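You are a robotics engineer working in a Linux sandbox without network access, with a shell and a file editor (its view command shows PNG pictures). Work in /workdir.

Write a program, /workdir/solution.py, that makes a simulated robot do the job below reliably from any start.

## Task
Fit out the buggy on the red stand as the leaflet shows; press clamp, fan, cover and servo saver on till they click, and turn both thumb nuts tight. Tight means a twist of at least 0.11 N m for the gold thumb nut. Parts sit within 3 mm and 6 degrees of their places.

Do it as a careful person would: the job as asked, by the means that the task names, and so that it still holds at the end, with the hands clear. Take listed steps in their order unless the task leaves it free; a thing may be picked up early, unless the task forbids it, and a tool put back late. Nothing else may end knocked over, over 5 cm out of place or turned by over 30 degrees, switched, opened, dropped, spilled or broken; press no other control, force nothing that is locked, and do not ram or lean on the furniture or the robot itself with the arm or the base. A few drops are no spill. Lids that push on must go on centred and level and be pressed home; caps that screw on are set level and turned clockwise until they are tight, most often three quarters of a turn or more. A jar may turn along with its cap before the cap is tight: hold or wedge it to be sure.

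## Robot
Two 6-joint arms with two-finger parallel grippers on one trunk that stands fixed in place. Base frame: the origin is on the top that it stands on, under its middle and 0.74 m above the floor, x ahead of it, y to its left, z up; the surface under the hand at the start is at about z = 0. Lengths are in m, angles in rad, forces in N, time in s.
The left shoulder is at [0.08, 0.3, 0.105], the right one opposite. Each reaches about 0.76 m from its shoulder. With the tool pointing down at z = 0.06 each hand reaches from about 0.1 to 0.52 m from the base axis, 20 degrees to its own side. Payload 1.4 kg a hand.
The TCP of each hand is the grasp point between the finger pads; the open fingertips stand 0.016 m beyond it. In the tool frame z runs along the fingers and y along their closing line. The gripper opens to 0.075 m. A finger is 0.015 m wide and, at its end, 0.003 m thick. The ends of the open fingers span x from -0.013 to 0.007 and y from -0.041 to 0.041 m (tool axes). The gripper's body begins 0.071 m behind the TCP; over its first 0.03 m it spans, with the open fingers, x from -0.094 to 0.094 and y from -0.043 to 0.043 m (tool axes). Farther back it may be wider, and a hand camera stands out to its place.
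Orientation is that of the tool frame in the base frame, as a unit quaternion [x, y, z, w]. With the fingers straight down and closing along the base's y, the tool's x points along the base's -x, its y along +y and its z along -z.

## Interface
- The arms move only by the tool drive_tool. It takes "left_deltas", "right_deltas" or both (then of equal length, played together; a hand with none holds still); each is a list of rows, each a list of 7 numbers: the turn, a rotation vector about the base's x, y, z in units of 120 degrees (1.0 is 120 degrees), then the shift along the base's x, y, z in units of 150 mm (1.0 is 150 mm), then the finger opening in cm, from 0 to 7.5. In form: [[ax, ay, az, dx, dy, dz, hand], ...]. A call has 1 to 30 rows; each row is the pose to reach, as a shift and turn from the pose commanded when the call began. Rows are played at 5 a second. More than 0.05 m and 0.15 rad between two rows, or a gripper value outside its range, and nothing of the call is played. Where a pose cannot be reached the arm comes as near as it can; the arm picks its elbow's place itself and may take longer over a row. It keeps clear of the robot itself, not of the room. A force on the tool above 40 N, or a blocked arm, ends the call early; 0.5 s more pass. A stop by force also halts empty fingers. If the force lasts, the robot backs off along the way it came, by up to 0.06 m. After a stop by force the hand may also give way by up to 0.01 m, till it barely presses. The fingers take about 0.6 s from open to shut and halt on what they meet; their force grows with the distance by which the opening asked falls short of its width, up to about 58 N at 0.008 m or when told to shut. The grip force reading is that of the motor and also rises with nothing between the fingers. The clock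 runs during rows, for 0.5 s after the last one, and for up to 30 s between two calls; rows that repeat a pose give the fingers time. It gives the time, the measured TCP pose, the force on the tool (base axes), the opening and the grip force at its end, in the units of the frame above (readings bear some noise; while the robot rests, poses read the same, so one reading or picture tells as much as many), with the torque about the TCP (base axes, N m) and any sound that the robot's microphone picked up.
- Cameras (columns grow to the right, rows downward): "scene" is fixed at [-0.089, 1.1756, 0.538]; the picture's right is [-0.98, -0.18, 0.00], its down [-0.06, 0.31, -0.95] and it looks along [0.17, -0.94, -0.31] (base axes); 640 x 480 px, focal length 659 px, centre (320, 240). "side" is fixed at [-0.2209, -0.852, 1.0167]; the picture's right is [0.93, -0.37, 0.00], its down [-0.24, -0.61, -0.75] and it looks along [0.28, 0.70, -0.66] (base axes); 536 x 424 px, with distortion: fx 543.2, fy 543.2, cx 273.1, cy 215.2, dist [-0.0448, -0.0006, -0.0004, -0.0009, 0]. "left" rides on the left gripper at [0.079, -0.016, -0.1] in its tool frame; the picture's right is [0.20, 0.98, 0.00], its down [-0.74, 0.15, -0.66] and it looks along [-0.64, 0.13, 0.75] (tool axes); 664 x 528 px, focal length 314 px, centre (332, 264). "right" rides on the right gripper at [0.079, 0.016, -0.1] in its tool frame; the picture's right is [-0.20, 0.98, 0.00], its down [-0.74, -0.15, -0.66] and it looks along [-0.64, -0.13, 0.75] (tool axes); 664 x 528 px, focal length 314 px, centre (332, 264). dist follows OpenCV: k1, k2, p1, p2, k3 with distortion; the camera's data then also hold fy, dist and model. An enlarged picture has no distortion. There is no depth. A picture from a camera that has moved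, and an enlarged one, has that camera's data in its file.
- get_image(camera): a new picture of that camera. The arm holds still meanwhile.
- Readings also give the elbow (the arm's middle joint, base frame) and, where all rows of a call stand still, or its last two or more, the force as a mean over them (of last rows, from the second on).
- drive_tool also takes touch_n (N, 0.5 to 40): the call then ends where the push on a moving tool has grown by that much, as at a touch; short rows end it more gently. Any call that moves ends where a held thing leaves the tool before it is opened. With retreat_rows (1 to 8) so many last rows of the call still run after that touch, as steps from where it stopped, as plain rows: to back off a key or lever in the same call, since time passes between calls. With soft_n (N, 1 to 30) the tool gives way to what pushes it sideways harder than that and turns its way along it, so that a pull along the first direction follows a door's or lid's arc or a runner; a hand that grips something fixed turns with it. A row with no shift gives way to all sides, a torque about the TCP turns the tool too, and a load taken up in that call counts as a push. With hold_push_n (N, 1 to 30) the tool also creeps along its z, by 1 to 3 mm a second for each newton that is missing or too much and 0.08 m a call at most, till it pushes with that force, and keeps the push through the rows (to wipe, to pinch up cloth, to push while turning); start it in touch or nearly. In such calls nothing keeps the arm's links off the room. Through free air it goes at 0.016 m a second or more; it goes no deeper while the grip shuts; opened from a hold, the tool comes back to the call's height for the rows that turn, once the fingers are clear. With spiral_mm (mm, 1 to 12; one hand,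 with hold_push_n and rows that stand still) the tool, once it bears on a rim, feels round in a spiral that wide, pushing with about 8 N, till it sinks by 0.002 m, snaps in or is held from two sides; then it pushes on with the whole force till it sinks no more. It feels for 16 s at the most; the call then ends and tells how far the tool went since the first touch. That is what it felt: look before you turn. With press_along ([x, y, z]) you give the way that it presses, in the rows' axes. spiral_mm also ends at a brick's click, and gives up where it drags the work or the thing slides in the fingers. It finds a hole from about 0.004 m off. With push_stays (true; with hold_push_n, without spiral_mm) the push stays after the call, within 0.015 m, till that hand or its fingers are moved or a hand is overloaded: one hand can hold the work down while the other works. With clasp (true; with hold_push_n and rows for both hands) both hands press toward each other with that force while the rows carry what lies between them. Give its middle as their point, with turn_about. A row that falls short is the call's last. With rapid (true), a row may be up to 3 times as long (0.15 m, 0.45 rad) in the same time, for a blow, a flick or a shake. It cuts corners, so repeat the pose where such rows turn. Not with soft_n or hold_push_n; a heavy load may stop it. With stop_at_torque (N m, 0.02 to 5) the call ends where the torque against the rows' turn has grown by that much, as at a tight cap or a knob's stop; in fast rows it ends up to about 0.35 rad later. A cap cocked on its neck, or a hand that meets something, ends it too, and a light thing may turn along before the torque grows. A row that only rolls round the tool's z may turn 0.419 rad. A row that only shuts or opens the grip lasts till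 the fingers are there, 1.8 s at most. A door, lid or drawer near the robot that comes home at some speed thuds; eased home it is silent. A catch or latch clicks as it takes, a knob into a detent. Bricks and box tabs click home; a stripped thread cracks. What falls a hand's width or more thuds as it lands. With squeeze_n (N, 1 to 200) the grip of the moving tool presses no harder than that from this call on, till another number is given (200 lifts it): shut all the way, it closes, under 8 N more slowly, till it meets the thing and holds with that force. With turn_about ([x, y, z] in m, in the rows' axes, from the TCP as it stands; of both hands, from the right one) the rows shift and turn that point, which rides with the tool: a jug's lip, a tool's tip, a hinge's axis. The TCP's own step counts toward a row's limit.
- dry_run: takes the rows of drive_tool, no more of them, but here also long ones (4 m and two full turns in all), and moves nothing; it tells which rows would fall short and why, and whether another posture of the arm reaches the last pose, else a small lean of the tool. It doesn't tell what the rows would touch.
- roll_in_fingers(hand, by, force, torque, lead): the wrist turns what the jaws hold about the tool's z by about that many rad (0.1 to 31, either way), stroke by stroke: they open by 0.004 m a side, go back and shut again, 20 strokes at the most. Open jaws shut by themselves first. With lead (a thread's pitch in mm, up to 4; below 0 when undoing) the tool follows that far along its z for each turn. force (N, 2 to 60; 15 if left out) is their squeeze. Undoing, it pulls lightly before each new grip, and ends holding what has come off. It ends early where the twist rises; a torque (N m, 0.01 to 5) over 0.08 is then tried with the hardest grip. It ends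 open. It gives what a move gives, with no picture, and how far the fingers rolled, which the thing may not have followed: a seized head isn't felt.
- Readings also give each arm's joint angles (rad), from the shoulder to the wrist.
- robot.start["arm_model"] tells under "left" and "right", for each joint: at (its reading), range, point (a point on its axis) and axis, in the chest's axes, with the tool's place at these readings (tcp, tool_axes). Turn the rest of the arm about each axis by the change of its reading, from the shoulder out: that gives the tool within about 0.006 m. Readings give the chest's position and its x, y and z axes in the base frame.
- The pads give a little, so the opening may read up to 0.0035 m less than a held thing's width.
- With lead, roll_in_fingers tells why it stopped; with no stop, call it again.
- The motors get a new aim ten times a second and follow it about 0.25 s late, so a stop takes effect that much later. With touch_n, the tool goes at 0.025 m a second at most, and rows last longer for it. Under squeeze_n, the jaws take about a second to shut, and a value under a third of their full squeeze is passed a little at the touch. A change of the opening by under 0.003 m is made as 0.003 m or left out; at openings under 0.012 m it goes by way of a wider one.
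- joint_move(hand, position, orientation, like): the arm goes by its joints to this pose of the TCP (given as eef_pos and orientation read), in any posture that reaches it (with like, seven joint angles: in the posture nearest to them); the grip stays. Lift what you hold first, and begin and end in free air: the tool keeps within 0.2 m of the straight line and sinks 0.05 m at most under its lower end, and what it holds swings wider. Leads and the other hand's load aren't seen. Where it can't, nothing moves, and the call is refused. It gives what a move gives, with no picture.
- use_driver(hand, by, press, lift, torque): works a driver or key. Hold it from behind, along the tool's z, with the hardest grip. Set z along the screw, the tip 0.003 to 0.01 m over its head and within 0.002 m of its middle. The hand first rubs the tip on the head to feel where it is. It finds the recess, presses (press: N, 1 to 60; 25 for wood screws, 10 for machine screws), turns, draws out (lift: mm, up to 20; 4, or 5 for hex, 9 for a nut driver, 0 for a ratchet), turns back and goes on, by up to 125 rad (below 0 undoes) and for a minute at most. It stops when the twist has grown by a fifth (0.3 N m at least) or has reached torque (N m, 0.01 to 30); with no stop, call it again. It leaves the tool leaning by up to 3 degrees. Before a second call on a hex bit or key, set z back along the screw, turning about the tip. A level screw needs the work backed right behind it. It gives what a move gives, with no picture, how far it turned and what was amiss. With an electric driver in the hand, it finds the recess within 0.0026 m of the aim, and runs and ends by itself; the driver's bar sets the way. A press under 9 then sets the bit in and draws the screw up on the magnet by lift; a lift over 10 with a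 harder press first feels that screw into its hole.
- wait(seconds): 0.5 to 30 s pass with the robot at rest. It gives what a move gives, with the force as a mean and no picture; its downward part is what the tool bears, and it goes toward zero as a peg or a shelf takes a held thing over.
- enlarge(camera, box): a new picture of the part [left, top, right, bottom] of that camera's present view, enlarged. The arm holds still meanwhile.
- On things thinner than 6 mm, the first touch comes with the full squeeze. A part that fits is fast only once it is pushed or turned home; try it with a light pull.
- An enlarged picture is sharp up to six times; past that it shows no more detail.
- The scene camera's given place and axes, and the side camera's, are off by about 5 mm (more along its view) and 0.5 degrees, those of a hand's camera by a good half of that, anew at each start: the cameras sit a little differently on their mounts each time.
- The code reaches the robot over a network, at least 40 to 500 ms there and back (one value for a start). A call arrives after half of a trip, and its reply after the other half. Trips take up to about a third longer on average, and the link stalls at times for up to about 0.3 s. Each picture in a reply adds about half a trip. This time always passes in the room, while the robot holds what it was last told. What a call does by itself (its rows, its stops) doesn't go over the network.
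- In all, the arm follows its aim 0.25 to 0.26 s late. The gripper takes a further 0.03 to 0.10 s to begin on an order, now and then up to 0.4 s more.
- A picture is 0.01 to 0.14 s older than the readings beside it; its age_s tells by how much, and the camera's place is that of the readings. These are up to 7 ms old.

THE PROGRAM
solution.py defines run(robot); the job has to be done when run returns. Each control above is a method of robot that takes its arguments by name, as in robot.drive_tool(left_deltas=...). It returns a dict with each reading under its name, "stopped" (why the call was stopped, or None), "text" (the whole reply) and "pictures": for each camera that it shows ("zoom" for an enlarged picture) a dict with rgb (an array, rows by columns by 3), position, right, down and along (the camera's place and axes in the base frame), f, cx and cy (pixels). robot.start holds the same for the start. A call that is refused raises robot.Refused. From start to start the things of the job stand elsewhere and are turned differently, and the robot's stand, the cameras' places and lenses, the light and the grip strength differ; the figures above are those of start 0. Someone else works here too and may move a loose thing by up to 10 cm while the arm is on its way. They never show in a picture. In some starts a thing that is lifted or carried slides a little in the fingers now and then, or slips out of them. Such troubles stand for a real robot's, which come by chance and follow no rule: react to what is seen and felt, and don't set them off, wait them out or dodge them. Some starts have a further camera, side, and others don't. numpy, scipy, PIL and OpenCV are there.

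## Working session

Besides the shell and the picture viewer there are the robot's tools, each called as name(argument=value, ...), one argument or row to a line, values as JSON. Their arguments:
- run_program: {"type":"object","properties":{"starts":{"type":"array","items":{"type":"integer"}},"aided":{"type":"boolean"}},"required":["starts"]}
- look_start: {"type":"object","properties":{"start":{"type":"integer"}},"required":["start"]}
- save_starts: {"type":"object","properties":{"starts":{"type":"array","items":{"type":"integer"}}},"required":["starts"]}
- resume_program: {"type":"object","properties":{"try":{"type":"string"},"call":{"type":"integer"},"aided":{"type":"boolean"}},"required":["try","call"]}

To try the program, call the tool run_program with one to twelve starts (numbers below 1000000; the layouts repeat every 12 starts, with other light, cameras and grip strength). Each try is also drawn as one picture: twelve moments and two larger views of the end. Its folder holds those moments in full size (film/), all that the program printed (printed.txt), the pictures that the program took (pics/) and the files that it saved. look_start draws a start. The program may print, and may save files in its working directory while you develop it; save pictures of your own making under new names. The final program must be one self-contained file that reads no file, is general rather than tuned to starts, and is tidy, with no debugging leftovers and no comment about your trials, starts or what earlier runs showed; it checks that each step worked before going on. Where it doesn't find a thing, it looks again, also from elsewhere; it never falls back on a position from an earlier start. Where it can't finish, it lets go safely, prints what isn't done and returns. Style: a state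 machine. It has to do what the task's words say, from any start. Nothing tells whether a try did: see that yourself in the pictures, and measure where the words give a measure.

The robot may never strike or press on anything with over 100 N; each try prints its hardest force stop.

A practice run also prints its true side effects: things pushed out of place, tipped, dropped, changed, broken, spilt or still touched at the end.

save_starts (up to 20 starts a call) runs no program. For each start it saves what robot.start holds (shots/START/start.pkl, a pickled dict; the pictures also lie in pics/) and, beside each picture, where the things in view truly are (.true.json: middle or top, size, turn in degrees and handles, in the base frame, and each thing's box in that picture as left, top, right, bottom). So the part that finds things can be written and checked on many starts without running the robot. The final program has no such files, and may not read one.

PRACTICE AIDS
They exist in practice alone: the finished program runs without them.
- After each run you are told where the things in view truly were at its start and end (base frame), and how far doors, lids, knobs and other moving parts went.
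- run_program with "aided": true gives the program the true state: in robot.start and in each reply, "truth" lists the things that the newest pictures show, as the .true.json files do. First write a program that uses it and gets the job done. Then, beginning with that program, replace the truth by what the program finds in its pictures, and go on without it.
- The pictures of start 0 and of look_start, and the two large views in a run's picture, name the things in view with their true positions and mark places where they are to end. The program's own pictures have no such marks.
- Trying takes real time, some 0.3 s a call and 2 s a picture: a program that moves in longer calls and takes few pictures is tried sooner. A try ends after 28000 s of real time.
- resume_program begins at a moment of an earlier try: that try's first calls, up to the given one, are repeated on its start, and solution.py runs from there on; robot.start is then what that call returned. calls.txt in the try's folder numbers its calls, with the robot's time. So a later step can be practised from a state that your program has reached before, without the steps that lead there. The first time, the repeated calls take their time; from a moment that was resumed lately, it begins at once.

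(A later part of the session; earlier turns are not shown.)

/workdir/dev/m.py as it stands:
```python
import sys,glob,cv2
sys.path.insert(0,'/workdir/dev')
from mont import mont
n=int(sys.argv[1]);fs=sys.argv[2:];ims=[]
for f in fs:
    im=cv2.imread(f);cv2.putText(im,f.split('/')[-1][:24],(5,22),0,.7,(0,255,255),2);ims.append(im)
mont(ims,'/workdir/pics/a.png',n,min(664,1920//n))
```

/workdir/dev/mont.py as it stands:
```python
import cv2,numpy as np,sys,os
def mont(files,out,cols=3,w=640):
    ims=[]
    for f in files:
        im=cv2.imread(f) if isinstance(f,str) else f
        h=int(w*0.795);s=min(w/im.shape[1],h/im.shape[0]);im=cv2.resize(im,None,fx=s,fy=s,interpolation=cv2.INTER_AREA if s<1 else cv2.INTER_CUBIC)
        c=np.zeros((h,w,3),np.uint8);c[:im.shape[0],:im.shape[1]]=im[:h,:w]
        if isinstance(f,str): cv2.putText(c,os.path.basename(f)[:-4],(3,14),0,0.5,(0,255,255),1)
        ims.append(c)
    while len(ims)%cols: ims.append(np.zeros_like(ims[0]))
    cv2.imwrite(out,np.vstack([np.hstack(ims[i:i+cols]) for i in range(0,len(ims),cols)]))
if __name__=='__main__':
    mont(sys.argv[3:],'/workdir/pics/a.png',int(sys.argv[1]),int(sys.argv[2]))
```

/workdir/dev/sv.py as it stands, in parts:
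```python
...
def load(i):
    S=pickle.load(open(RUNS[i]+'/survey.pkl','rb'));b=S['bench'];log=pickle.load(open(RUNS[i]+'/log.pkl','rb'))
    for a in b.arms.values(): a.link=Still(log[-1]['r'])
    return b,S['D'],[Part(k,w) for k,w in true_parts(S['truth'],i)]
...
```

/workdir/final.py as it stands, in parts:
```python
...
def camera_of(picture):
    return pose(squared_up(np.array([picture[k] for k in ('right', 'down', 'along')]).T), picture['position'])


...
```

View /workdir/runs/051_start124/film.png

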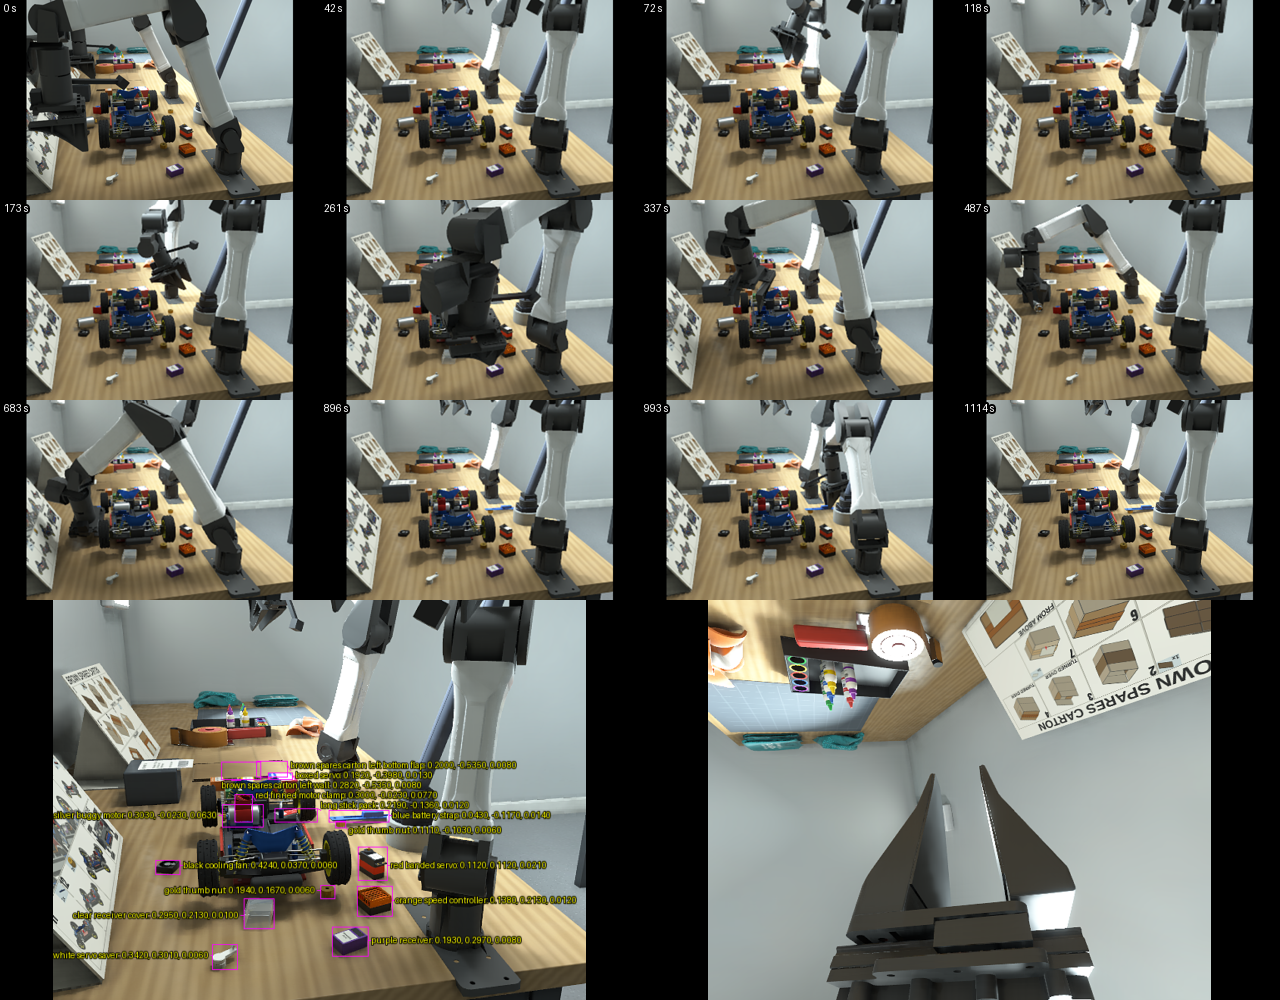

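View /workdir/runs/051_start128/film.png

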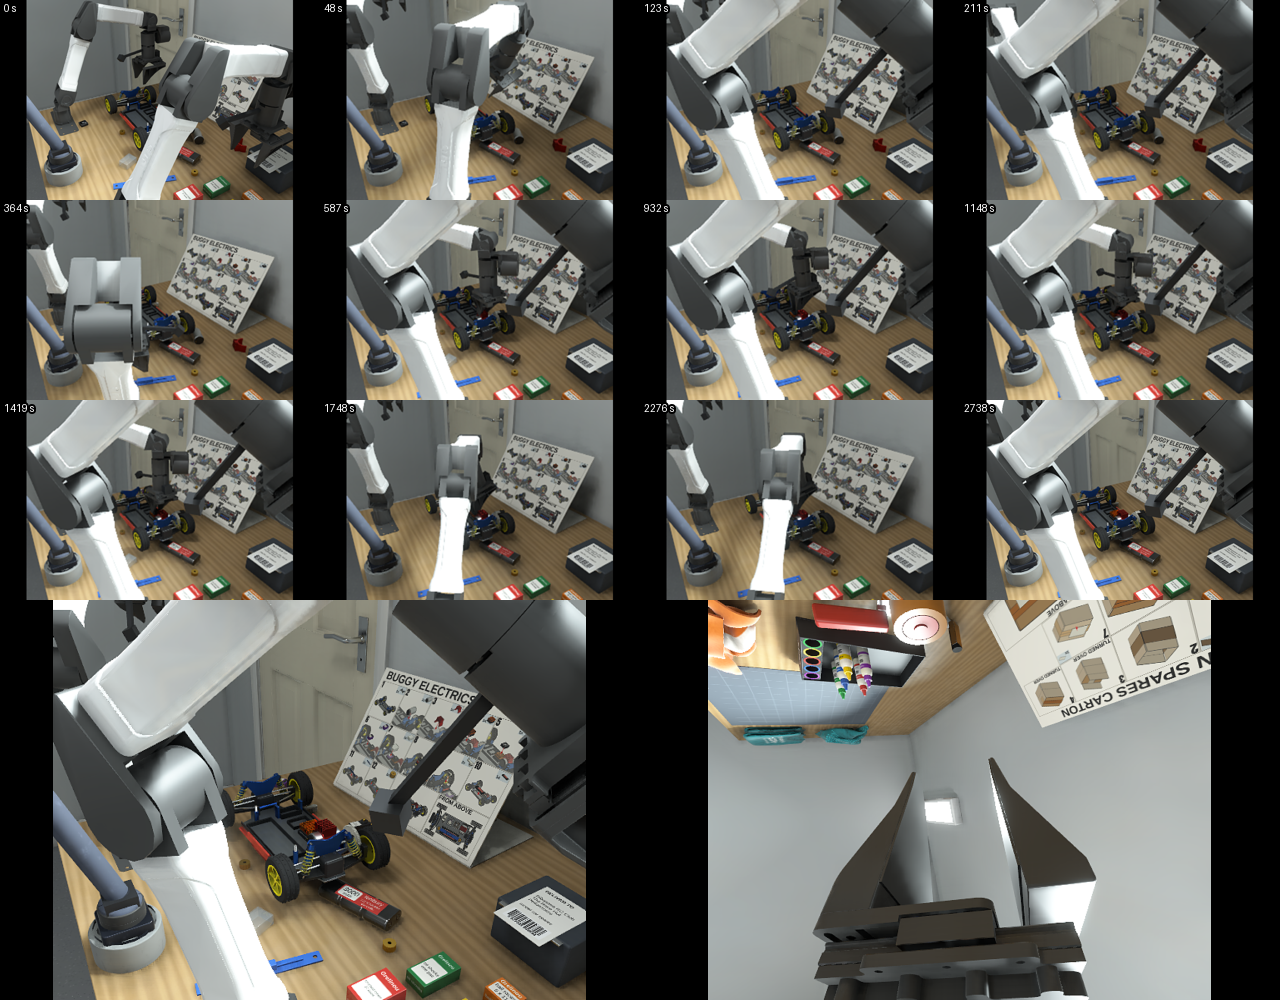

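```bash
cd /workdir; cat dev/pl.py; ls runs/051_start124 runs/051_start124/film; ls runs/051_start124/pics | wc -l
```

```text
import glob,sys
R=glob.glob(f'/workdir/runs/{sys.argv[1]}')[0];a,b=map(float,sys.argv[2:4])
calls=[l.split() for l in open(R+'/calls.txt')]
pc=[c for c in calls if c[-1] in('get_image','enlarge')]
fs=sorted((f for f in glob.glob(R+'/pics/*.png') if not f.split('/')[-1].startswith('000')),key=lambda f:int(f.split('/')[-1].split('_')[0]))
for c,f in zip(pc,fs):
    if a<float(c[1])<b: print(c[0],c[1],f.split('/')[-1][:-4],end='; ')
print()
runs/051_start124:
calls.txt
film
film.png
pics
printed.txt
solution.py

runs/051_start124/film:
00_0s.png
01_42s.png
02_72s.png
03_118s.png
04_173s.png
05_261s.png
06_337s.png
07_487s.png
08_683s.png
09_896s.png
10_993s.png
11_1114s.png
276
```

```bash
cd /workdir; python dev/pl.py 051_start124 545 900; echo; python dev/pl.py 051_start128 640 1200; awk '$2>545 && $2<600' runs/051_start124/calls.txt | cut -c1-150 | head -30
```

```text
204 549.9 244_right; 205 550.4 245_zoom; 207 559.8 247_zoom; 221 583.0 262_right; 222 583.5 263_zoom; 224 588.7 265_right; 225 589.1 266_zoom; 227 607.6 269_zoom; 237 626.5 279_zoom; 246 656.5 289_zoom; 247 657.4 290_zoom; 257 677.8 300_zoom; 269 704.4 313_zoom; 280 724.3 325_zoom; 282 726.3 327_right; 283 726.7 328_zoom; 299 750.2 344_right; 300 750.6 345_zoom; 302 761.0 347_zoom; 309 770.7 355_zoom; 311 776.9 357_zoom; 323 805.7 370_zoom; 326 812.1 373_left; 327 812.5 374_zoom; 329 821.1 376_zoom; 332 827.7 379_left; 333 828.2 380_zoom; 337 844.0 384_zoom; 340 851.0 388_left; 341 851.4 389_zoom; 344 870.5 392_zoom; 353 886.4 401_right; 354 886.8 402_zoom; 

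255 666.5 299_left; 256 667.1 300_zoom; 258 678.8 302_zoom; 264 688.3 308_zoom; 267 701.1 312_left; 268 701.7 313_zoom; 280 736.0 326_zoom; 291 763.7 337_left; 292 764.4 338_zoom; 295 786.4 342_zoom; 304 804.1 351_zoom; 315 837.8 363_zoom; 326 861.9 374_zoom; 337 893.1 386_zoom; 345 911.4 394_zoom; 347 914.2 396_left; 348 914.8 397_zoom; 368 951.5 418_left; 369 952.2 419_zoom; 387 985.3 438_left; 388 985.9 439_zoom; 407 1020.5 458_left; 408 1021.3 459_zoom; 411 1033.9 463_zoom; 422 1054.6 474_zoom; 430 1069.9 482_zoom; 432 1072.7 484_left; 433 1073.3 485_zoom; 456 1112.3 509_left; 457 1112.9 510_zoom; 474 1142.3 527_left; 475 1142.9 528_zoom; 494 1177.0 548_left; 495 1177.6 549_zoom; 498 1190.2 552_zoom; 
201 545.6 s drive_tool
202 547.0 s drive_tool
203 549.6 s drive_tool
204 549.9 s get_image
205 550.4 s enlarge
206 559.5 s drive_tool
207 559.8 s enlarge
208 561.8 s drive_tool
209 563.2 s drive_tool
210 564.8 s drive_tool
211 566.2 s drive_tool
212 568.1 s drive_tool
213 569.1 s drive_tool
214 570.5 s drive_tool
215 572.0 s drive_tool
216 573.4 s drive_tool
217 577.1 s drive_tool
218 578.1 s joint_move
219 579.7 s drive_tool
220 582.8 s drive_tool
221 583.0 s get_image
222 583.5 s enlarge
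223 588.3 s drive_tool
224 588.7 s get_image
225 589.1 s enlarge
```

```bash
cd /workdir; P=runs/051_start124/pics; python dev/m.py 3 $P/247_zoom.png $P/262_right.png $P/265_right.png $P/266_zoom.png $P/269_zoom.png $P/279_zoom.png $P/289_zoom.png $P/290_zoom.png $P/300_zoom.png
```

```text
(no output)
```

View /workdir/pics/a.png

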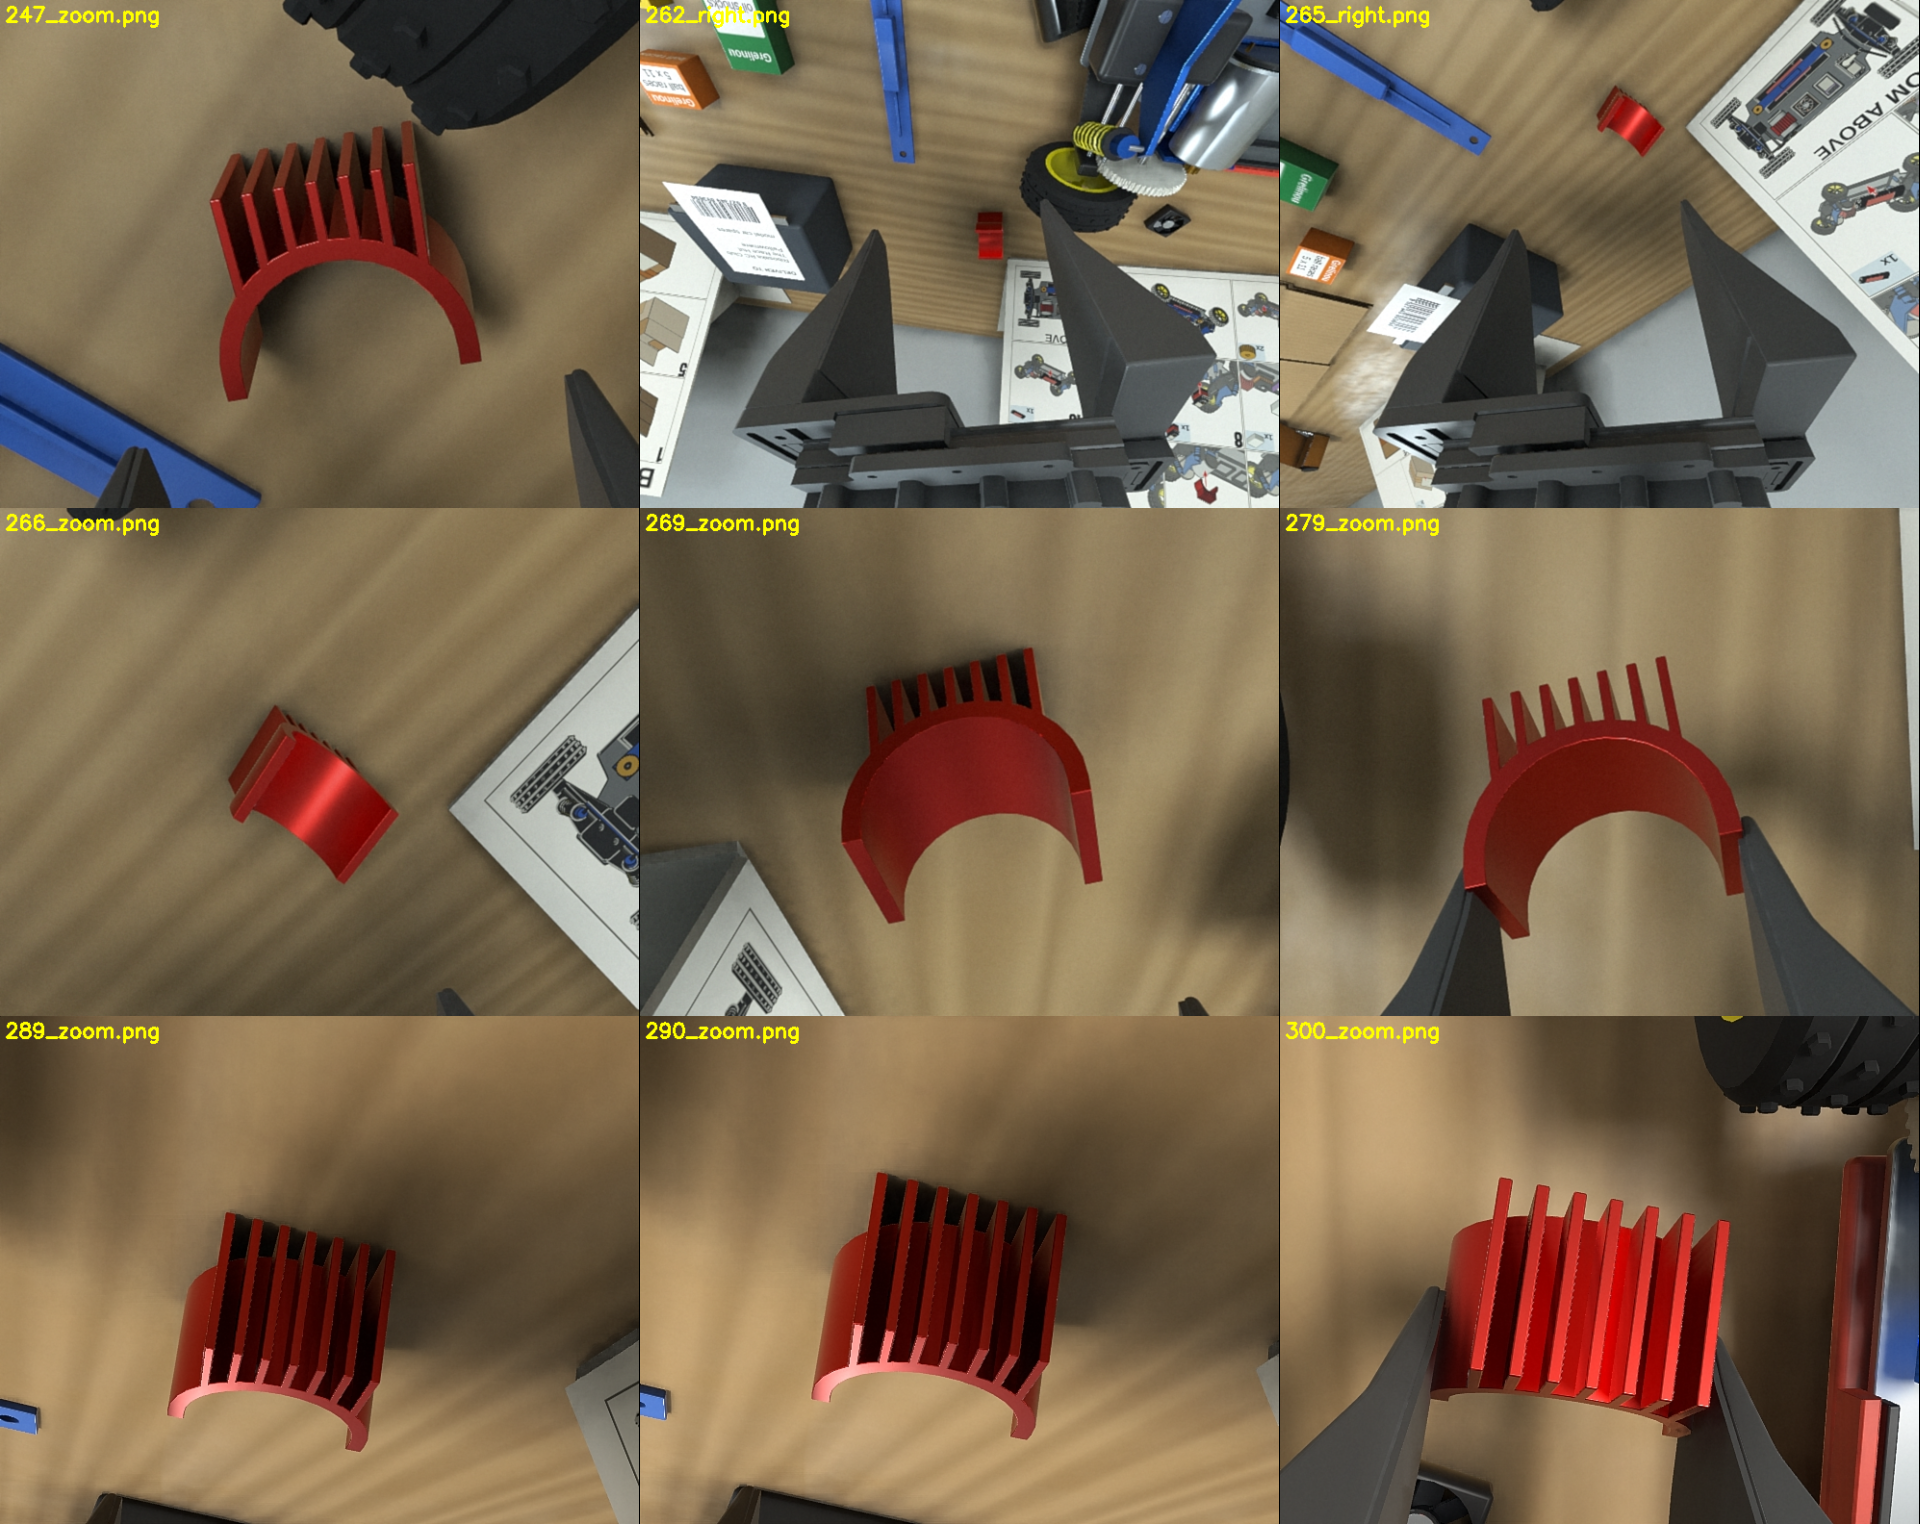

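```bash
cd /workdir; cat dev/m.py; P=runs/051_start124/pics; python dev/m.py 3 $P/347_zoom.png $P/355_zoom.png $P/357_zoom.png $P/370_zoom.png $P/373_left.png $P/374_zoom.png $P/376_zoom.png $P/392_zoom.png $P/402_zoom.png; python - <<'E'
import cv2
a=cv2.imread('/workdir/pics/a.png'); cv2.imwrite('/workdir/pics/a.png',cv2.resize(a,None,fx=.7,fy=.7,interpolation=cv2.INTER_AREA))
E
awk '$2>750 && $2<815' runs/051_start124/calls.txt | cut -c1-150 | tr '\n' ';'
```

```text
import sys,glob,cv2
sys.path.insert(0,'/workdir/dev')
from mont import mont
n=int(sys.argv[1]);fs=sys.argv[2:];ims=[]
for f in fs:
    im=cv2.imread(f);cv2.putText(im,f.split('/')[-1][:24],(5,22),0,.7,(0,255,255),2);ims.append(im)
mont(ims,'/workdir/pics/a.png',n,min(664,1920//n))
299 750.2 s get_image;300 750.6 s enlarge;301 760.7 s drive_tool;302 761.0 s enlarge;303 763.2 s drive_tool;304 764.6 s drive_tool;305 766.2 s drive_tool;306 767.6 s drive_tool;307 769.0 s drive_tool;308 770.4 s drive_tool;309 770.7 s enlarge;310 776.6 s drive_tool;311 776.9 s enlarge;312 778.2 s drive_tool;313 779.8 s drive_tool;314 781.2 s drive_tool;315 782.6 s drive_tool;316 784.0 s drive_tool;317 786.3 s drive_tool;318 787.3 s drive_tool;319 789.1 s drive_tool;320 791.2 s drive_tool;321 798.8 s drive_tool;322 805.4 s drive_tool;323 805.7 s enlarge;324 808.5 s drive_tool;325 811.8 s drive_tool;326 812.1 s get_image;327 812.5 s enlarge;
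```

View /workdir/pics/a.png

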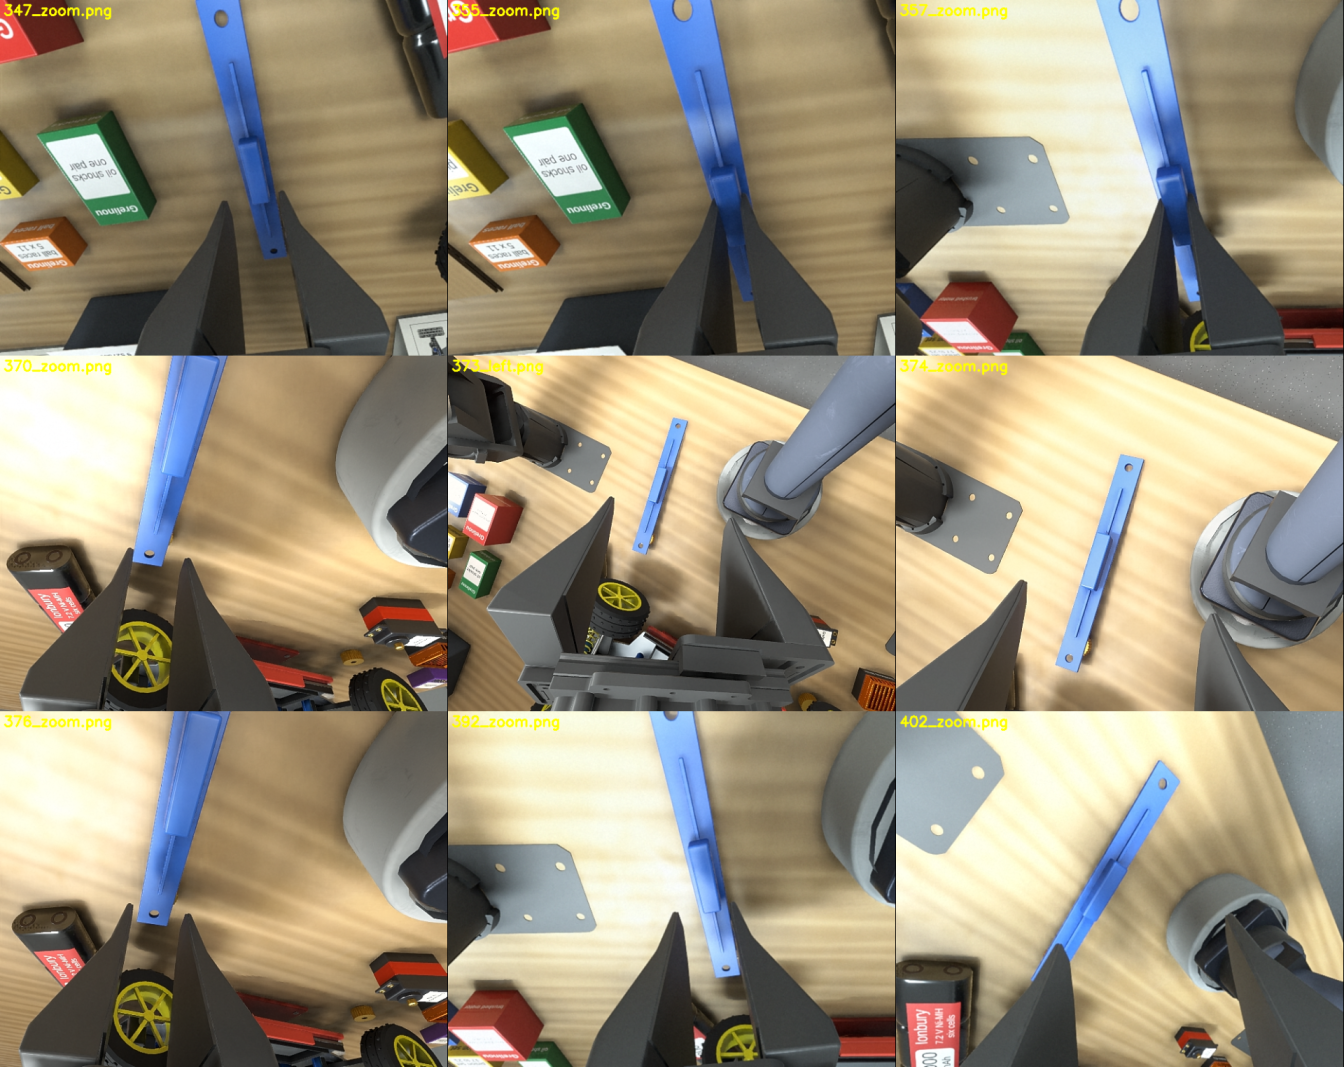

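```bash
cd /workdir; cat > dev/crop.py <<'E'
import sys,glob,json,cv2,numpy as np
sys.path.insert(0,'/workdir/dev')
from mont import mont
R=glob.glob(f'/workdir/runs/{sys.argv[1]}')[0];P=np.array(eval(sys.argv[2]));lo,hi=int(sys.argv[3]),int(sys.argv[4]);ims=[]
for f in sorted(glob.glob(R+'/pics/*.png')):
    n=int(f.split('/')[-1].split('_')[0])
    if not lo<=n<=hi or 'scene' in f or 'side' in f: continue
    c=json.load(open(f[:-4]+'.json'));c=c.get('camera',c);d=P-np.array(c['position']);z=d@c['along']
    if z<0.05: continue
    u,v=c['cx']+c['f']*(d@c['right'])/z,c['cy']+c['f']*(d@c['down'])/z;im=cv2.imread(f)
    if 0<u<im.shape[1] and 0<v<im.shape[0]:
        r=int(0.06*c['f']/z);im=cv2.copyMakeBorder(im,r,r,r,r,0)[int(v):int(v)+2*r,int(u):int(u)+2*r];im=cv2.resize(im,(200,200))
        cv2.putText(im,f.split('/')[-1][:-4],(3,14),0,.5,(255,0,255),1);ims.append(im)
print(len(ims));mont(ims[:48],'/workdir/pics/a.png',8,200)
E
python dev/crop.py 051_start124 "(0.11,-0.102,0.006)" 1 215; python dev/pl.py 051_start124 0 500 | tr ';' '\n' | awk '{printf "%s@%s ", $3,$2}' | cut -c1-2500
```

```text
21
004_left@6.7 006_left@11.2 007_zoom@11.7 011_left@20.4 012_zoom@20.9 015_left@26.8 016_zoom@27.2 018_left@31.2 019_zoom@31.6 022_left@35.5 023_zoom@36.0 027_right@45.3 028_zoom@45.9 031_right@55.4 032_zoom@55.8 035_right@62.0 036_zoom@62.5 038_right@66.9 040_zoom@67.4 043_right@72.6 044_zoom@73.0 048_left@80.9 055_right@92.3 057_right@96.7 064_left@111.9 069_right@125.0 073_right@135.6 077_left@148.7 081_right@160.4 084_right@164.6 086_right@170.2 089_right@173.4 093_left@183.0 095_left@190.6 101_right@215.1 102_zoom@215.5 104_right@220.3 105_zoom@220.8 109_right@232.2 110_zoom@232.7 113_right@239.0 114_zoom@239.4 117_right@247.2 118_zoom@247.6 122_left@261.1 123_zoom@261.6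 125_left@269.2 126_zoom@269.6 129_left@281.2 130_zoom@281.7 132_left@291.4 133_zoom@291.9 136_left@297.4 137_zoom@297.9 140_right@309.0 141_zoom@309.4 144_right@319.2 147_left@330.5 150_left@337.4 153_right@348.1 154_zoom@348.5 156_right@354.6 160_left@364.8 163_left@376.0 167_right@385.8 168_zoom@386.3 170_right@393.6 174_left@404.7 176_left@412.3 178_left@418.2 182_right@429.9 185_left@440.5 188_right@450.0 189_zoom@450.5 192_zoom@462.8 200_zoom@479.6 @ 
```

View /workdir/pics/a.png

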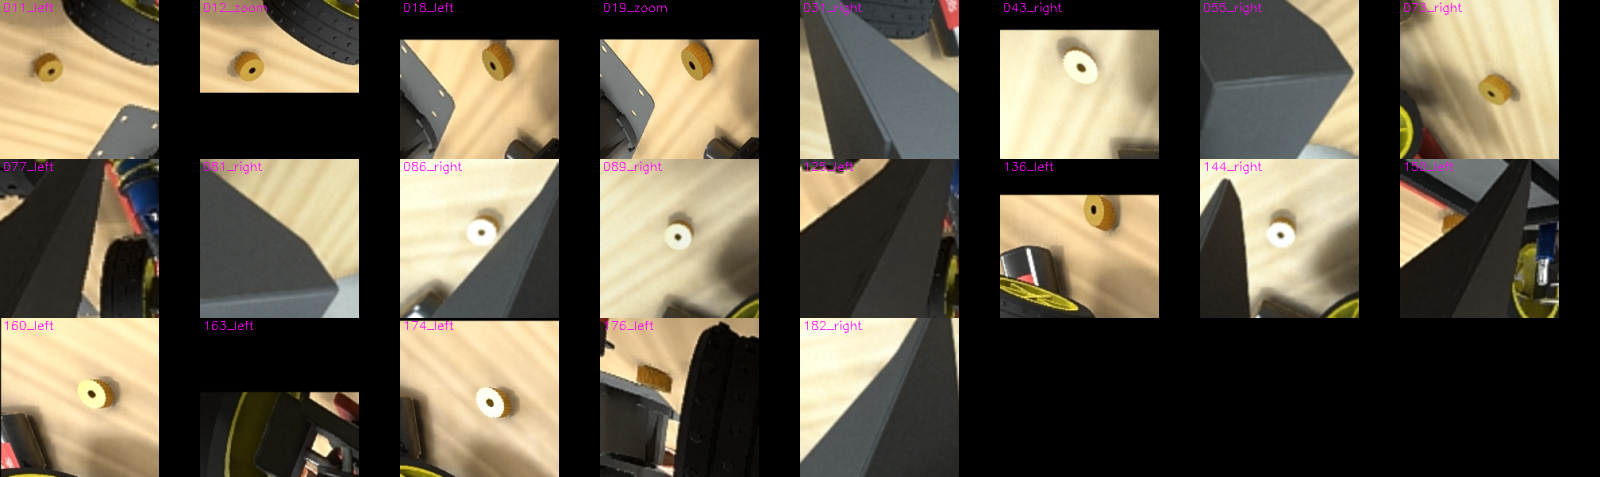

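```bash
cd /workdir; n=$(grep -n "^def colour_bit\|^def colours_of\|^class Record\|^class Pattern\|^def classify" src/*.py); echo "$n"; sed -n '/^# Colours/,$p' src/s4_vision.py | head -150; grep -n "COLOUR" src/s2_shapes.py src/s3_models.py | head; grep -n "def nut_shape" -A14 src/s3_models.py
```

```text
src/s4_vision.py:83:def colour_bit(name):
src/s4_vision.py:89:class Record(Lens):
src/s4_vision.py:129:class Pattern:
src/s2_shapes.py:6:COLOURS = {
src/s2_shapes.py:13:COLOUR_NAMES = list(COLOURS)
src/s2_shapes.py:106:        self.colour = np.array([COLOUR_NAMES.index(colour) for colour, _ in solids])
src/s2_shapes.py:189:    colour, thing = np.full(len(rays), COLOUR_NAMES.index('wood')), np.full(len(rays), -1)
```

```bash
cd /workdir; sed -n 55,200p src/s4_vision.py; sed -n 4,14p src/s2_shapes.py; grep -n "NUT" src/s3_models.py
```

```text
        rgb = np.asarray(picture['rgb'], np.uint8)
        super().__init__(picture['f'], (picture['cx'], picture['cy']), rgb.shape[1::-1])
        if picture.get('dist') is not None:
            given, plain = [np.array([[self.f, 0, self.centre[0]], [0, fy, self.centre[1]], [0, 0, 1]])
                            for fy in (picture.get('fy', self.f), self.f)]
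            rgb = cv2.undistort(rgb, given, np.array(picture['dist'], float), None, plain)
        self.rgb = cv2.GaussianBlur(np.float32(rgb), (0, 0), 0.8)

    def sample(self, pixels):
        grid = np.float32(pixels).reshape(len(pixels), -1, 2)
        values = cv2.remap(self.rgb, grid, None, cv2.INTER_LINEAR, borderMode=cv2.BORDER_REPLICATE)
        return values.reshape(pixels.shape[:-1] + (3,))


TONES = {  # spans of warmth (as a share of the wood's), of tint (away from green) and of log brightness over the wood's
    'wood': ((0.75, 1.25), (-0.06, 0.06), (-0.3, 0.25)), 'plate': ((-1, 0.4), (-0.1, 0.08), (-0.5, 9)),
    'black': ((-0.7, 1.5), (-0.1, 0.15), (-9, -0.25)), 'white': ((-0.4, 0.45), (-0.07, 0.07), (0.15, 9)),
    'silver': ((-0.4, 0.7), (-0.07, 0.07), (-0.2, 9)), 'clear': ((-0.1, 0.68), (-0.05, 0.05), (-0.05, 0.5)),
    'gold': ((1.35, 99), (-0.3, -0.03), (-9, 9)), 'orange': ((2.2, 99), (-0.03, 0.42), (-9, 9)),
    'groove': ((2.2, 99), (-0.03, 0.6), (-9, 9)), 'red': ((1.5, 99), (0.35, 9), (-9, 9)),
    'band': ((1.5, 99), (0.25, 0.7), (-9, 9)), 'label': ((0.6, 99), (0.08, 0.65), (-0.5, 9)),
    'stand': ((1, 99), (0.2, 9), (-9, 9)), 'purple': ((-9, 0.3), (0.15, 9), (-9, 9)),
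    'blue': ((-99, -0.7), (-9, 0.1), (-9, 9)), 'any': ((-99, 99), (-9, 9), (-9, 9)),
}
WOOD_WARMTH = 0.45
COMPASS = np.float32(rot(2, np.arange(16) * np.pi / 8)[:, :2, 0])


def colour_bit(name):
    return 1 << COLOUR_NAMES.index(name)




class Record(Lens):
    """A picture reduced to the colours that each pixel may have, one bit for each, and none where the view is screened.

    Tones are taken against the wood nearby, which shares their light, shade and glare.
    """

    def __init__(self, view, camera, screened):
        super().__init__(view.f, view.centre + 0.5, view.size)
        self.camera = camera
        tones = np.log(view.rgb + 12) @ np.float32([[1, 0, -1], [0.66, -1, 0.34], [1 / 3] * 3]).T

        def like_wood(warmth, leeway, tint):
            lit = (tones[..., 2] > 3.7) & (screened == 0)
            return lit & (np.abs(tones[..., 0] - warmth) < leeway) & (np.abs(tones[..., 1]) < tint)

        plain = tones[like_wood(WOOD_WARMTH, 0.16, 0.06) & (tones[..., 2] < 5.1)]
        if len(plain) > 2000:
            tones[..., :2] -= np.median(plain[::7, :2], 0) - (WOOD_WARMTH, 0)
        wood = like_wood(np.interp(tones[..., 2], (4.9, 5.25, 5.45, 5.55), (0.46, 0.4, 0.28, 0.2)), 0.13, 0.05)
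        sums = np.dstack([tones * wood[..., None], np.float32(wood)])
        sums = cv2.resize(sums, None, fx=0.25, fy=0.25, interpolation=cv2.INTER_AREA)
        sums = sum(share * cv2.GaussianBlur(sums, (0, 0), width * view.f) for width, share in ((0.0065, 1), (0.02, 0.05)))
        sums += np.float32([WOOD_WARMTH, 0, 4.7, 1]) * 1e-4
        nearby = cv2.resize(sums[..., :3] / sums[..., 3:], wood.shape[::-1])
        tones = np.dstack([tones[..., 0] / nearby[..., 0], tones[..., 1], tones[..., 2] - nearby[..., 2]])
        self.colours = np.zeros(wood.shape, np.int32)
        for name, spans in TONES.items():
            self.colours[(cv2.inRange(tones, *np.array(spans, float).T) > 0) & (screened == 0)] |= colour_bit(name)

    def at(self, pixels):
        return self.pick(self.colours, pixels)

    def detail(self, points):
        """How much this picture counts at points of the world."""
        return np.minimum(self.f / 1500 / norm(points - self.camera[:3, 3]), 1.5) ** 2

    def shows(self, points):
        return self.detail(points) @ (self.at(self.project(apply(inv(self.camera), points))) > 0)


class Pattern:
    """Coloured points on a shape as it rests on the table. Pictures should show these colours, and wood round them."""

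    def __init__(self, shape, rest, turns=1):
        points, normals, colours = shape.surface(np.clip(shape.radius / 7, 3 * MM, 12 * MM))
        self.rest = shifted(rest, -apply(rest, shape.middle) * (1, 1, 0))
        points, normals, corners = apply(self.rest, points), normals @ rest[:3, :3].T, apply(self.rest, shape.corners)
        chances = (normals[:, 2] + 0.5).clip(0) * (colours != COLOUR_NAMES.index('any')) / np.bincount(colours)[colours] ** 0.7
        shown = np.random.default_rng(0).choice(len(points), min(300, np.count_nonzero(chances)), False, chances / chances.sum())
        self.points, self.normals, self.bits = np.float32(points[shown]), np.float32(normals[shown]), 1 << colours[shown]
        self.hull = np.float32(corners[np.unique((corners @ ball('any', 1, 0)[1].T).argmax(0))])
        self.middle, self.reach = apply(self.rest, shape.middle), norm(corners - corners.mean(0)).max()
        self.yaws = np.arange(24 // turns if abs(rest[2, 2]) > 0.99 else 24) * 15 * DEG

    def scores(self, places, records, count=None):
        """How well pictures show the shape at some places (x, y, yaw), from 0 to 1."""
        poses, middles = flat(places[:, 0], places[:, 1], 0, places[:, 2]), places * (1, 1, 0) + self.middle
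        tally = Tally(len(places))
        shown = np.array([record.inside(record.project(apply(inv(record.camera), middles)), -0.2 * record.f)
                          * record.detail(middles) for record in records])
        for record, detail in zip(records, shown):
            near = np.nonzero(detail > 0.12 * shown.max(0))[0]
            local = np.float32(inv(record.camera) @ poses[near])
            eyes = np.float32(inv(local)[:, :3, 3] - self.middle)
            corners = record.project(apply(local, self.hull))
            outmost = np.take_along_axis(corners, (corners @ COMPASS.T).argmax(1)[..., None], 1)
            border = (COMPASS + np.roll(COMPASS, 1, 0)) * (0.0025 * record.f / norm(eyes))[:, None, None]
            ring = (outmost + np.roll(outmost, 1, 1)) / 2 + border
            tally.add(near, detail[near], record.at(record.project(apply(local, self.points[:count]))),
                      self.bits[:count], np.maximum(unit(eyes) @ self.normals[:count].T, 0), record.at(ring))
        return tally.scores()

    def likely(self, points, records):
        """Those points of the table where a patch of the shape's size and colours, or of its bright ones, shows clearly."""
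        bits = np.bitwise_or.reduce(self.bits)
        tallies = {wanted: Tally(len(points)) for wanted in (bits, bits & ~(colour_bit('black') | colour_bit('white')))}
        for record in records:
            seen = apply(inv(record.camera), points + 0.7 * self.middle)
            pixels = record.project(seen)[:, None]
            ring = record.at(pixels + COMPASS[::2] * (self.reach * record.f / norm(seen))[:, None, None])
            for wanted, tally in tallies.items():
                tally.add(slice(None), record.detail(points), record.at(pixels), wanted, np.ones((1, 1)), ring)
        chosen = [np.argsort(-scores)[:min(count, np.count_nonzero(scores > least))]
                  for scores, count, least in zip(map(Tally.scores, tallies.values()), (200, 50), (0.15, 0.05))]
        return points[np.union1d(chosen[0], chosen[-1])]

    def best(self, points, records, count):
        """The best few spots for the shape near some points of the table, each in several turns: scores and poses."""
        places = np.column_stack([np.repeat(points[:, :2], len(self.yaws), 0), np.tile(self.yaws, len(points))])
        scores = np.concatenate([self.scores(some, records, 70) for some in np.array_split(places, len(places) // 4000 + 1)])
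        random, found, step = np.random.default_rng(0), [], 0.003 + self.reach / 20
        for _ in range(count):
            if scores.max(initial=0) < 0.05:
                break
            near = norm(places[:, :2] - places[scores.argmax(), :2]) < 0.6 * self.reach
            sectors = np.rint(wrap(places[:, 2] - places[scores.argmax(), 2]) / (60 * DEG)) % 6
            tried = places[[np.argmax((scores + 1) * near * (sectors == sector)) for sector in np.unique(sectors)]]
            scores[near] = 0
            points = self.points[:20] + tried[0] * (1, 1, 0)
            telling = sorted(records, key=lambda record: -record.shows(points))[:8]
            for spread in np.array([1, 0.8, 0.6, 0.4, 0.3, 0.2])[:, None] * (step, step, 0.13):
                tried = tried[:, None] + random.normal(size=(30, 3)) * spread * np.linspace(0, 1.3, 30)[:, None]
                rated = self.scores(tried.reshape(-1, 3), telling).reshape(len(tried), -1)
                tried = tried[np.arange(len(tried)), rated.argmax(1)]
            found += zip(rated.max(1), flat(tried[:, 0], tried[:, 1], 0, tried[:, 2]) @ self.rest)
        return found


BACKDROP = 0.5


class Tally:
# Shapes: unions of coloured convex solids, given in mm
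# ----------------------------------------------------------------------------------------------------------------------
COLOURS = {
    'wood': (120, 95, 62), 'plate': (118, 126, 130), 'black': (24, 24, 25), 'hand': (42, 42, 42),
    'blue': (25, 72, 150), 'stand': (150, 52, 42), 'red': (120, 18, 14), 'orange': (165, 68, 14),
    'purple': (66, 30, 104), 'gold': (150, 108, 26), 'yellow': (130, 122, 14), 'white': (190, 190, 186),
    'silver': (120, 120, 118), 'clear': (140, 135, 125), 'band': (120, 30, 12), 'label': (170, 60, 55),
    'groove': (100, 22, 4), 'any': (0, 0, 0), 'backdrop': (90, 95, 100),
}
COLOUR_NAMES = list(COLOURS)
FIELD_REACH = 0.08
178:MOTOR, CLAMP, CONTROLLER, FAN, RECEIVER, COVER, SERVO, SAVER, PACK, STRAP, NUT = KIT = (
```

```bash
cd /workdir; sed -n 200,235p src/s4_vision.py; grep -n -i "nut" -B1 -A6 src/s3_models.py | sed -n 1,60p; cat dev/stub.py; cat dev/r.py
```

```text
class Tally:
    """Sums up, over pictures, how much of a shape has the right colours and how much round it is wood."""

    def __init__(self, count):
        self.shown, self.right = np.zeros((2, 2, count))

    def add(self, which, detail, colours, wanted, weights, ring):
        weights = weights / weights.sum(1, keepdims=True)
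        self.shown[:, which] += detail * [(weights * (colours > 0)).sum(1), (ring > 0).mean(1)]
        ground = np.maximum(ring & colour_bit('wood') > 0, BACKDROP * (ring & colour_bit('backdrop') > 0))
        self.right[:, which] += detail * [(weights * (colours & wanted > 0)).sum(1), ground.mean(1)]

    def scores(self):
        return (self.right / (self.shown + [[0.08], [0.03]])).prod(0)


class Outline:
    """Points on the visible edges of a shape, with the change of colour that is expected across each."""

    def __init__(self, view, shape, where, others=(), count=500):
        self.view = view
        ends = shape.corners[shape.edges]
        facing = np.einsum('ijk,ik->ij', shape.normals, inv(where)[:3, 3] - ends[:, 0]) > 0
        seen = apply(where, ends)
        used = (facing[:, 0] != facing[:, 1]) | (facing.all(1) & shape.sharp)
        corners = view.project(seen)
        used &= (seen[..., 2].max(1) > 0.02) & (corners.max(1) > 0).all(1) & (corners.min(1) < view.size).all(1)
        used = np.nonzero(used)[0]
        length = norm(seen[used, 1] - seen[used, 0]) * view.f / np.maximum(seen[used, :, 2].mean(1), 0.05)
        total = np.r_[0, np.cumsum(length)]
        spacing = max(2.5, min(total[-1] / (2.5 * count), 9.0))
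        marks = np.arange(spacing / 2, total[-1], spacing)
        k = np.searchsorted(total, marks, 'right') - 1
        edge, t = used[k], ((marks - total[k]) / length[k])[:, None]
        points = seen[edge, 0] * (1 - t) + seen[edge, 1] * t
        pixels = view.project(points)
170-
171:def nut_kind():
172-    rough = [disc('any', 2, 6, 11.6, 12.05, sides=12), disc('any', 2, 12, 0, 1.8, sides=12)]
173-    shape = Shape([disc('gold', 2, 20, 1.8, 12, sides=24)], rough, 0.992)
174:    return Kind('thumb nut', shape, [(-36, -80, 70), (-36, 80, 70)], [(0, 20, spots([0], [0], (4, 6)))], 8, turns=24, drop=4.5,
175-                sides=[Z, Y, -Y])
176-
177-
178:MOTOR, CLAMP, CONTROLLER, FAN, RECEIVER, COVER, SERVO, SAVER, PACK, STRAP, NUT = KIT = (
179-    motor_kind(), clamp_kind(), controller_kind(), fan_kind(), receiver_kind(), cover_kind(), servo_kind(), saver_kind(),
180:    pack_kind(), strap_kind(), nut_kind())
181-
182-# ----------------------------------------------------------------------------------------------------------------------
183-# The robot's own shape
184-# ----------------------------------------------------------------------------------------------------------------------
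185-MAST = Shape([], [disc('any', 2, 104, 0, 40), disc('any', 2, 76, 40, 75), rod('any', (0, 0, 50), (-172, 0, 555), 44)])
186-ARM_FOOT = Shape([], [block('any', 74, 202, (0, 40)), disc('any', 2, 76, 0, 130)])
import sys;sys.path.insert(0,'/workdir/dev')
from r import *
def run(robot): go_on(robot,limit=3300,troubles=10)
"""experiment runner: logging link, checkpoints, aided survey"""
import zlib,sys,os,pickle,time,copyreg,glob,traceback
sys.path[:0]=['/workdir/src','/workdir/dev']
import devlog
from s10_finder import *
from devtruth import *
from f1 import BB
from x import true_parts
np.set_printoptions(precision=4,suppress=True,linewidth=170)
def kind_named(n): return next(k for k in KIT if k.name==n)
copyreg.pickle(Kind,lambda k:(kind_named,(k.name,)))
def rebuild(c,d):
    o=c.__new__(c);o.__dict__.update(d);return o
copyreg.pickle(Table,lambda t:(rebuild,(Table,{k:v for k,v in vars(t).items() if k!='clutter'})))
def unzipped(d):
    d=dict(d);d['colours']=np.frombuffer(zlib.decompress(d['colours']),np.int32).reshape(d['size'][::-1]);return rebuild(Record,d)
copyreg.pickle(Record,lambda r:(unzipped,({**vars(r),'colours':zlib.compress(r.colours.tobytes(),1)},)))
copyreg.pickle(type(BUGGY),lambda x:(the_buggy,()))
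def the_buggy(): return BUGGY
def start_no(): return int(os.getcwd().split('start')[-1])
def nolink(): return None
class LogLink(Link):
    limit=1500
    def __init__(s,robot,n=0):
        super().__init__(robot);s.start=start_no();s.log=[None]*n;s.seen={};s.truth=None;s.chassis=BB(start_no());s.take(robot.start)
        devlog.LINK=s;devlog.F=open('out.txt','w');devlog.T0=time.time()
    def __reduce__(s): return nolink,()
    def take(s,r):
        if r.get('truth'):
            s.truth=r['truth']
            for t in s.truth:
                if kind_of(t): s.seen[t['name'],tuple(t['centre']) if 'gold' in t['name'] else 0]=t
                if t['name']=='buggy chassis': s.chassis=flat(*t['centre'][:2],0,(t['yaw']+90)*DEG)@flat(0,-.009)
    def call(s,name,**k):
        if time.time()-devlog.T0>s.limit: raise TimeoutError('dev limit')
        t=time.time();r=super().call(name,**k);s.take(r)
        s.log.append(dict(n=len(s.log)+1,name=name,args=k,r={a:b for a,b in r.items() if a!='pictures'},dt=time.time()-t))
        if r.get('heard') or r.get('stopped'): note('   HEARD',r.get('heard'),r.get('stopped'))
        if 'out of reach' in r['text']: note('   REACH',r['text'].split('as far as the arm can')[1].split('\n')[0])
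        return r
    def save(s): pickle.dump(s.log,open('log.pkl','wb'))
def checkpoint(L,state,tag=''):
    L.call('wait',seconds=.5);pickle.dump(state,open(f'ck{len(L.log)}.pkl','wb'));note('CHECKPOINT',tag)
def restore(robot,path):
    n=int(path.split('ck')[-1]);L=LogLink(robot,n);b=pickle.load(open(glob.glob('/workdir/runs/'+path.replace('/','*/')+'.pkl')[0],'rb'))
    for a in getattr(b,'bench',b).arms.values(): a.link=L
    return L,b
def opts(b,p,where,seated=False): return [Options(b.planned_space(a,p),p.kind,where,seated) for a in b.arms.values()]
def lean(h): return round(np.degrees(np.arccos(min(1,-h.tool[2,2]))))
from s11_job import *
class Aided(Job):
    stop=None;marks=('choose','seat')
    def attempt(s,state):
        n=state.__name__
        s.troubles-=n=='recover'
        if n=='give_up' or s.troubles<0 or n=='search' and s.rounds>6 or s.stop and s.stop(s,n): checkpoint(devlog.LINK,(s.__dict__,n),f'{n} {s.step}');return None
        if n in s.marks and not getattr(s,'resumed',0): checkpoint(devlog.LINK,(s.__dict__,n),f'{n} {s.step}')
        s.resumed=0;return super().attempt(state)
def mend(job):
    """attributes that older checkpoints lack"""
    for k,v in dict(link=devlog.LINK,placed=False,clicks=0,rakings=0,wanted=[MOTOR],stuck=None,pushed=None,trouble=None,unsurveyed=None,raked_from=[]).items(): job.__dict__.setdefault(k,v)
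    for a in job.bench.arms.values(): a.__dict__.setdefault('failures',[]);a.__dict__.setdefault('shyness',.005)
    if getattr(job,'finder',None): job.finder.__dict__.setdefault('fallen',set())
    for p in job.bench.parts: p.__dict__.setdefault('detours',0)
    if isinstance(job.bench.buggy,list): job.bench.buggy=np.eye(4)
    t=job.bench.table;t.__dict__.setdefault('shaves',np.zeros(t.bare.shape,int))
    if not hasattr(t,'beyond'): t.beyond=np.zeros_like(t.bare);t.trim();t.lean_back()
def go_on(robot,path=None,stop=None,cls=Aided,step=None,limit=1500,troubles=6,profile=False):
    """runs the job from a checkpoint ('013/ck45') or from the start"""
    if path:
        n=int(path.split('ck')[-1]);L=LogLink(robot,n);D=pickle.load(open(glob.glob('/workdir/runs/'+path.replace('/','*/')+'.pkl')[0],'rb'))
        if isinstance(D,Bench): job=cls.__new__(cls);job.bench=D;job.step=job.setbacks=0;name='choose'
        else: job=cls.__new__(cls);job.__dict__.update(D[0] if isinstance(D[0],dict) else D[0].__dict__);name=D[1]
        for a in job.bench.arms.values(): a.link=L
        job.resumed=1;mend(job);job.link=L
        if step is not None: job.step=step
    else: L=LogLink(robot);job=cls(L);name='locate'
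    cls.stop=staticmethod(stop) if stop else None;L.limit=limit;job.troubles=troubles;cv2.setNumThreads(1)
    if profile:
        import cProfile;pr=cProfile.Profile();pr.enable()
    try: job.run(getattr(job,name))
    except Exception: traceback.print_exc(file=devlog.F)
    finally:
        L.save();note('END cpu',time.process_time(),'step',job.step)
        if profile: pr.dump_stats('prof.bin')
    return job
```

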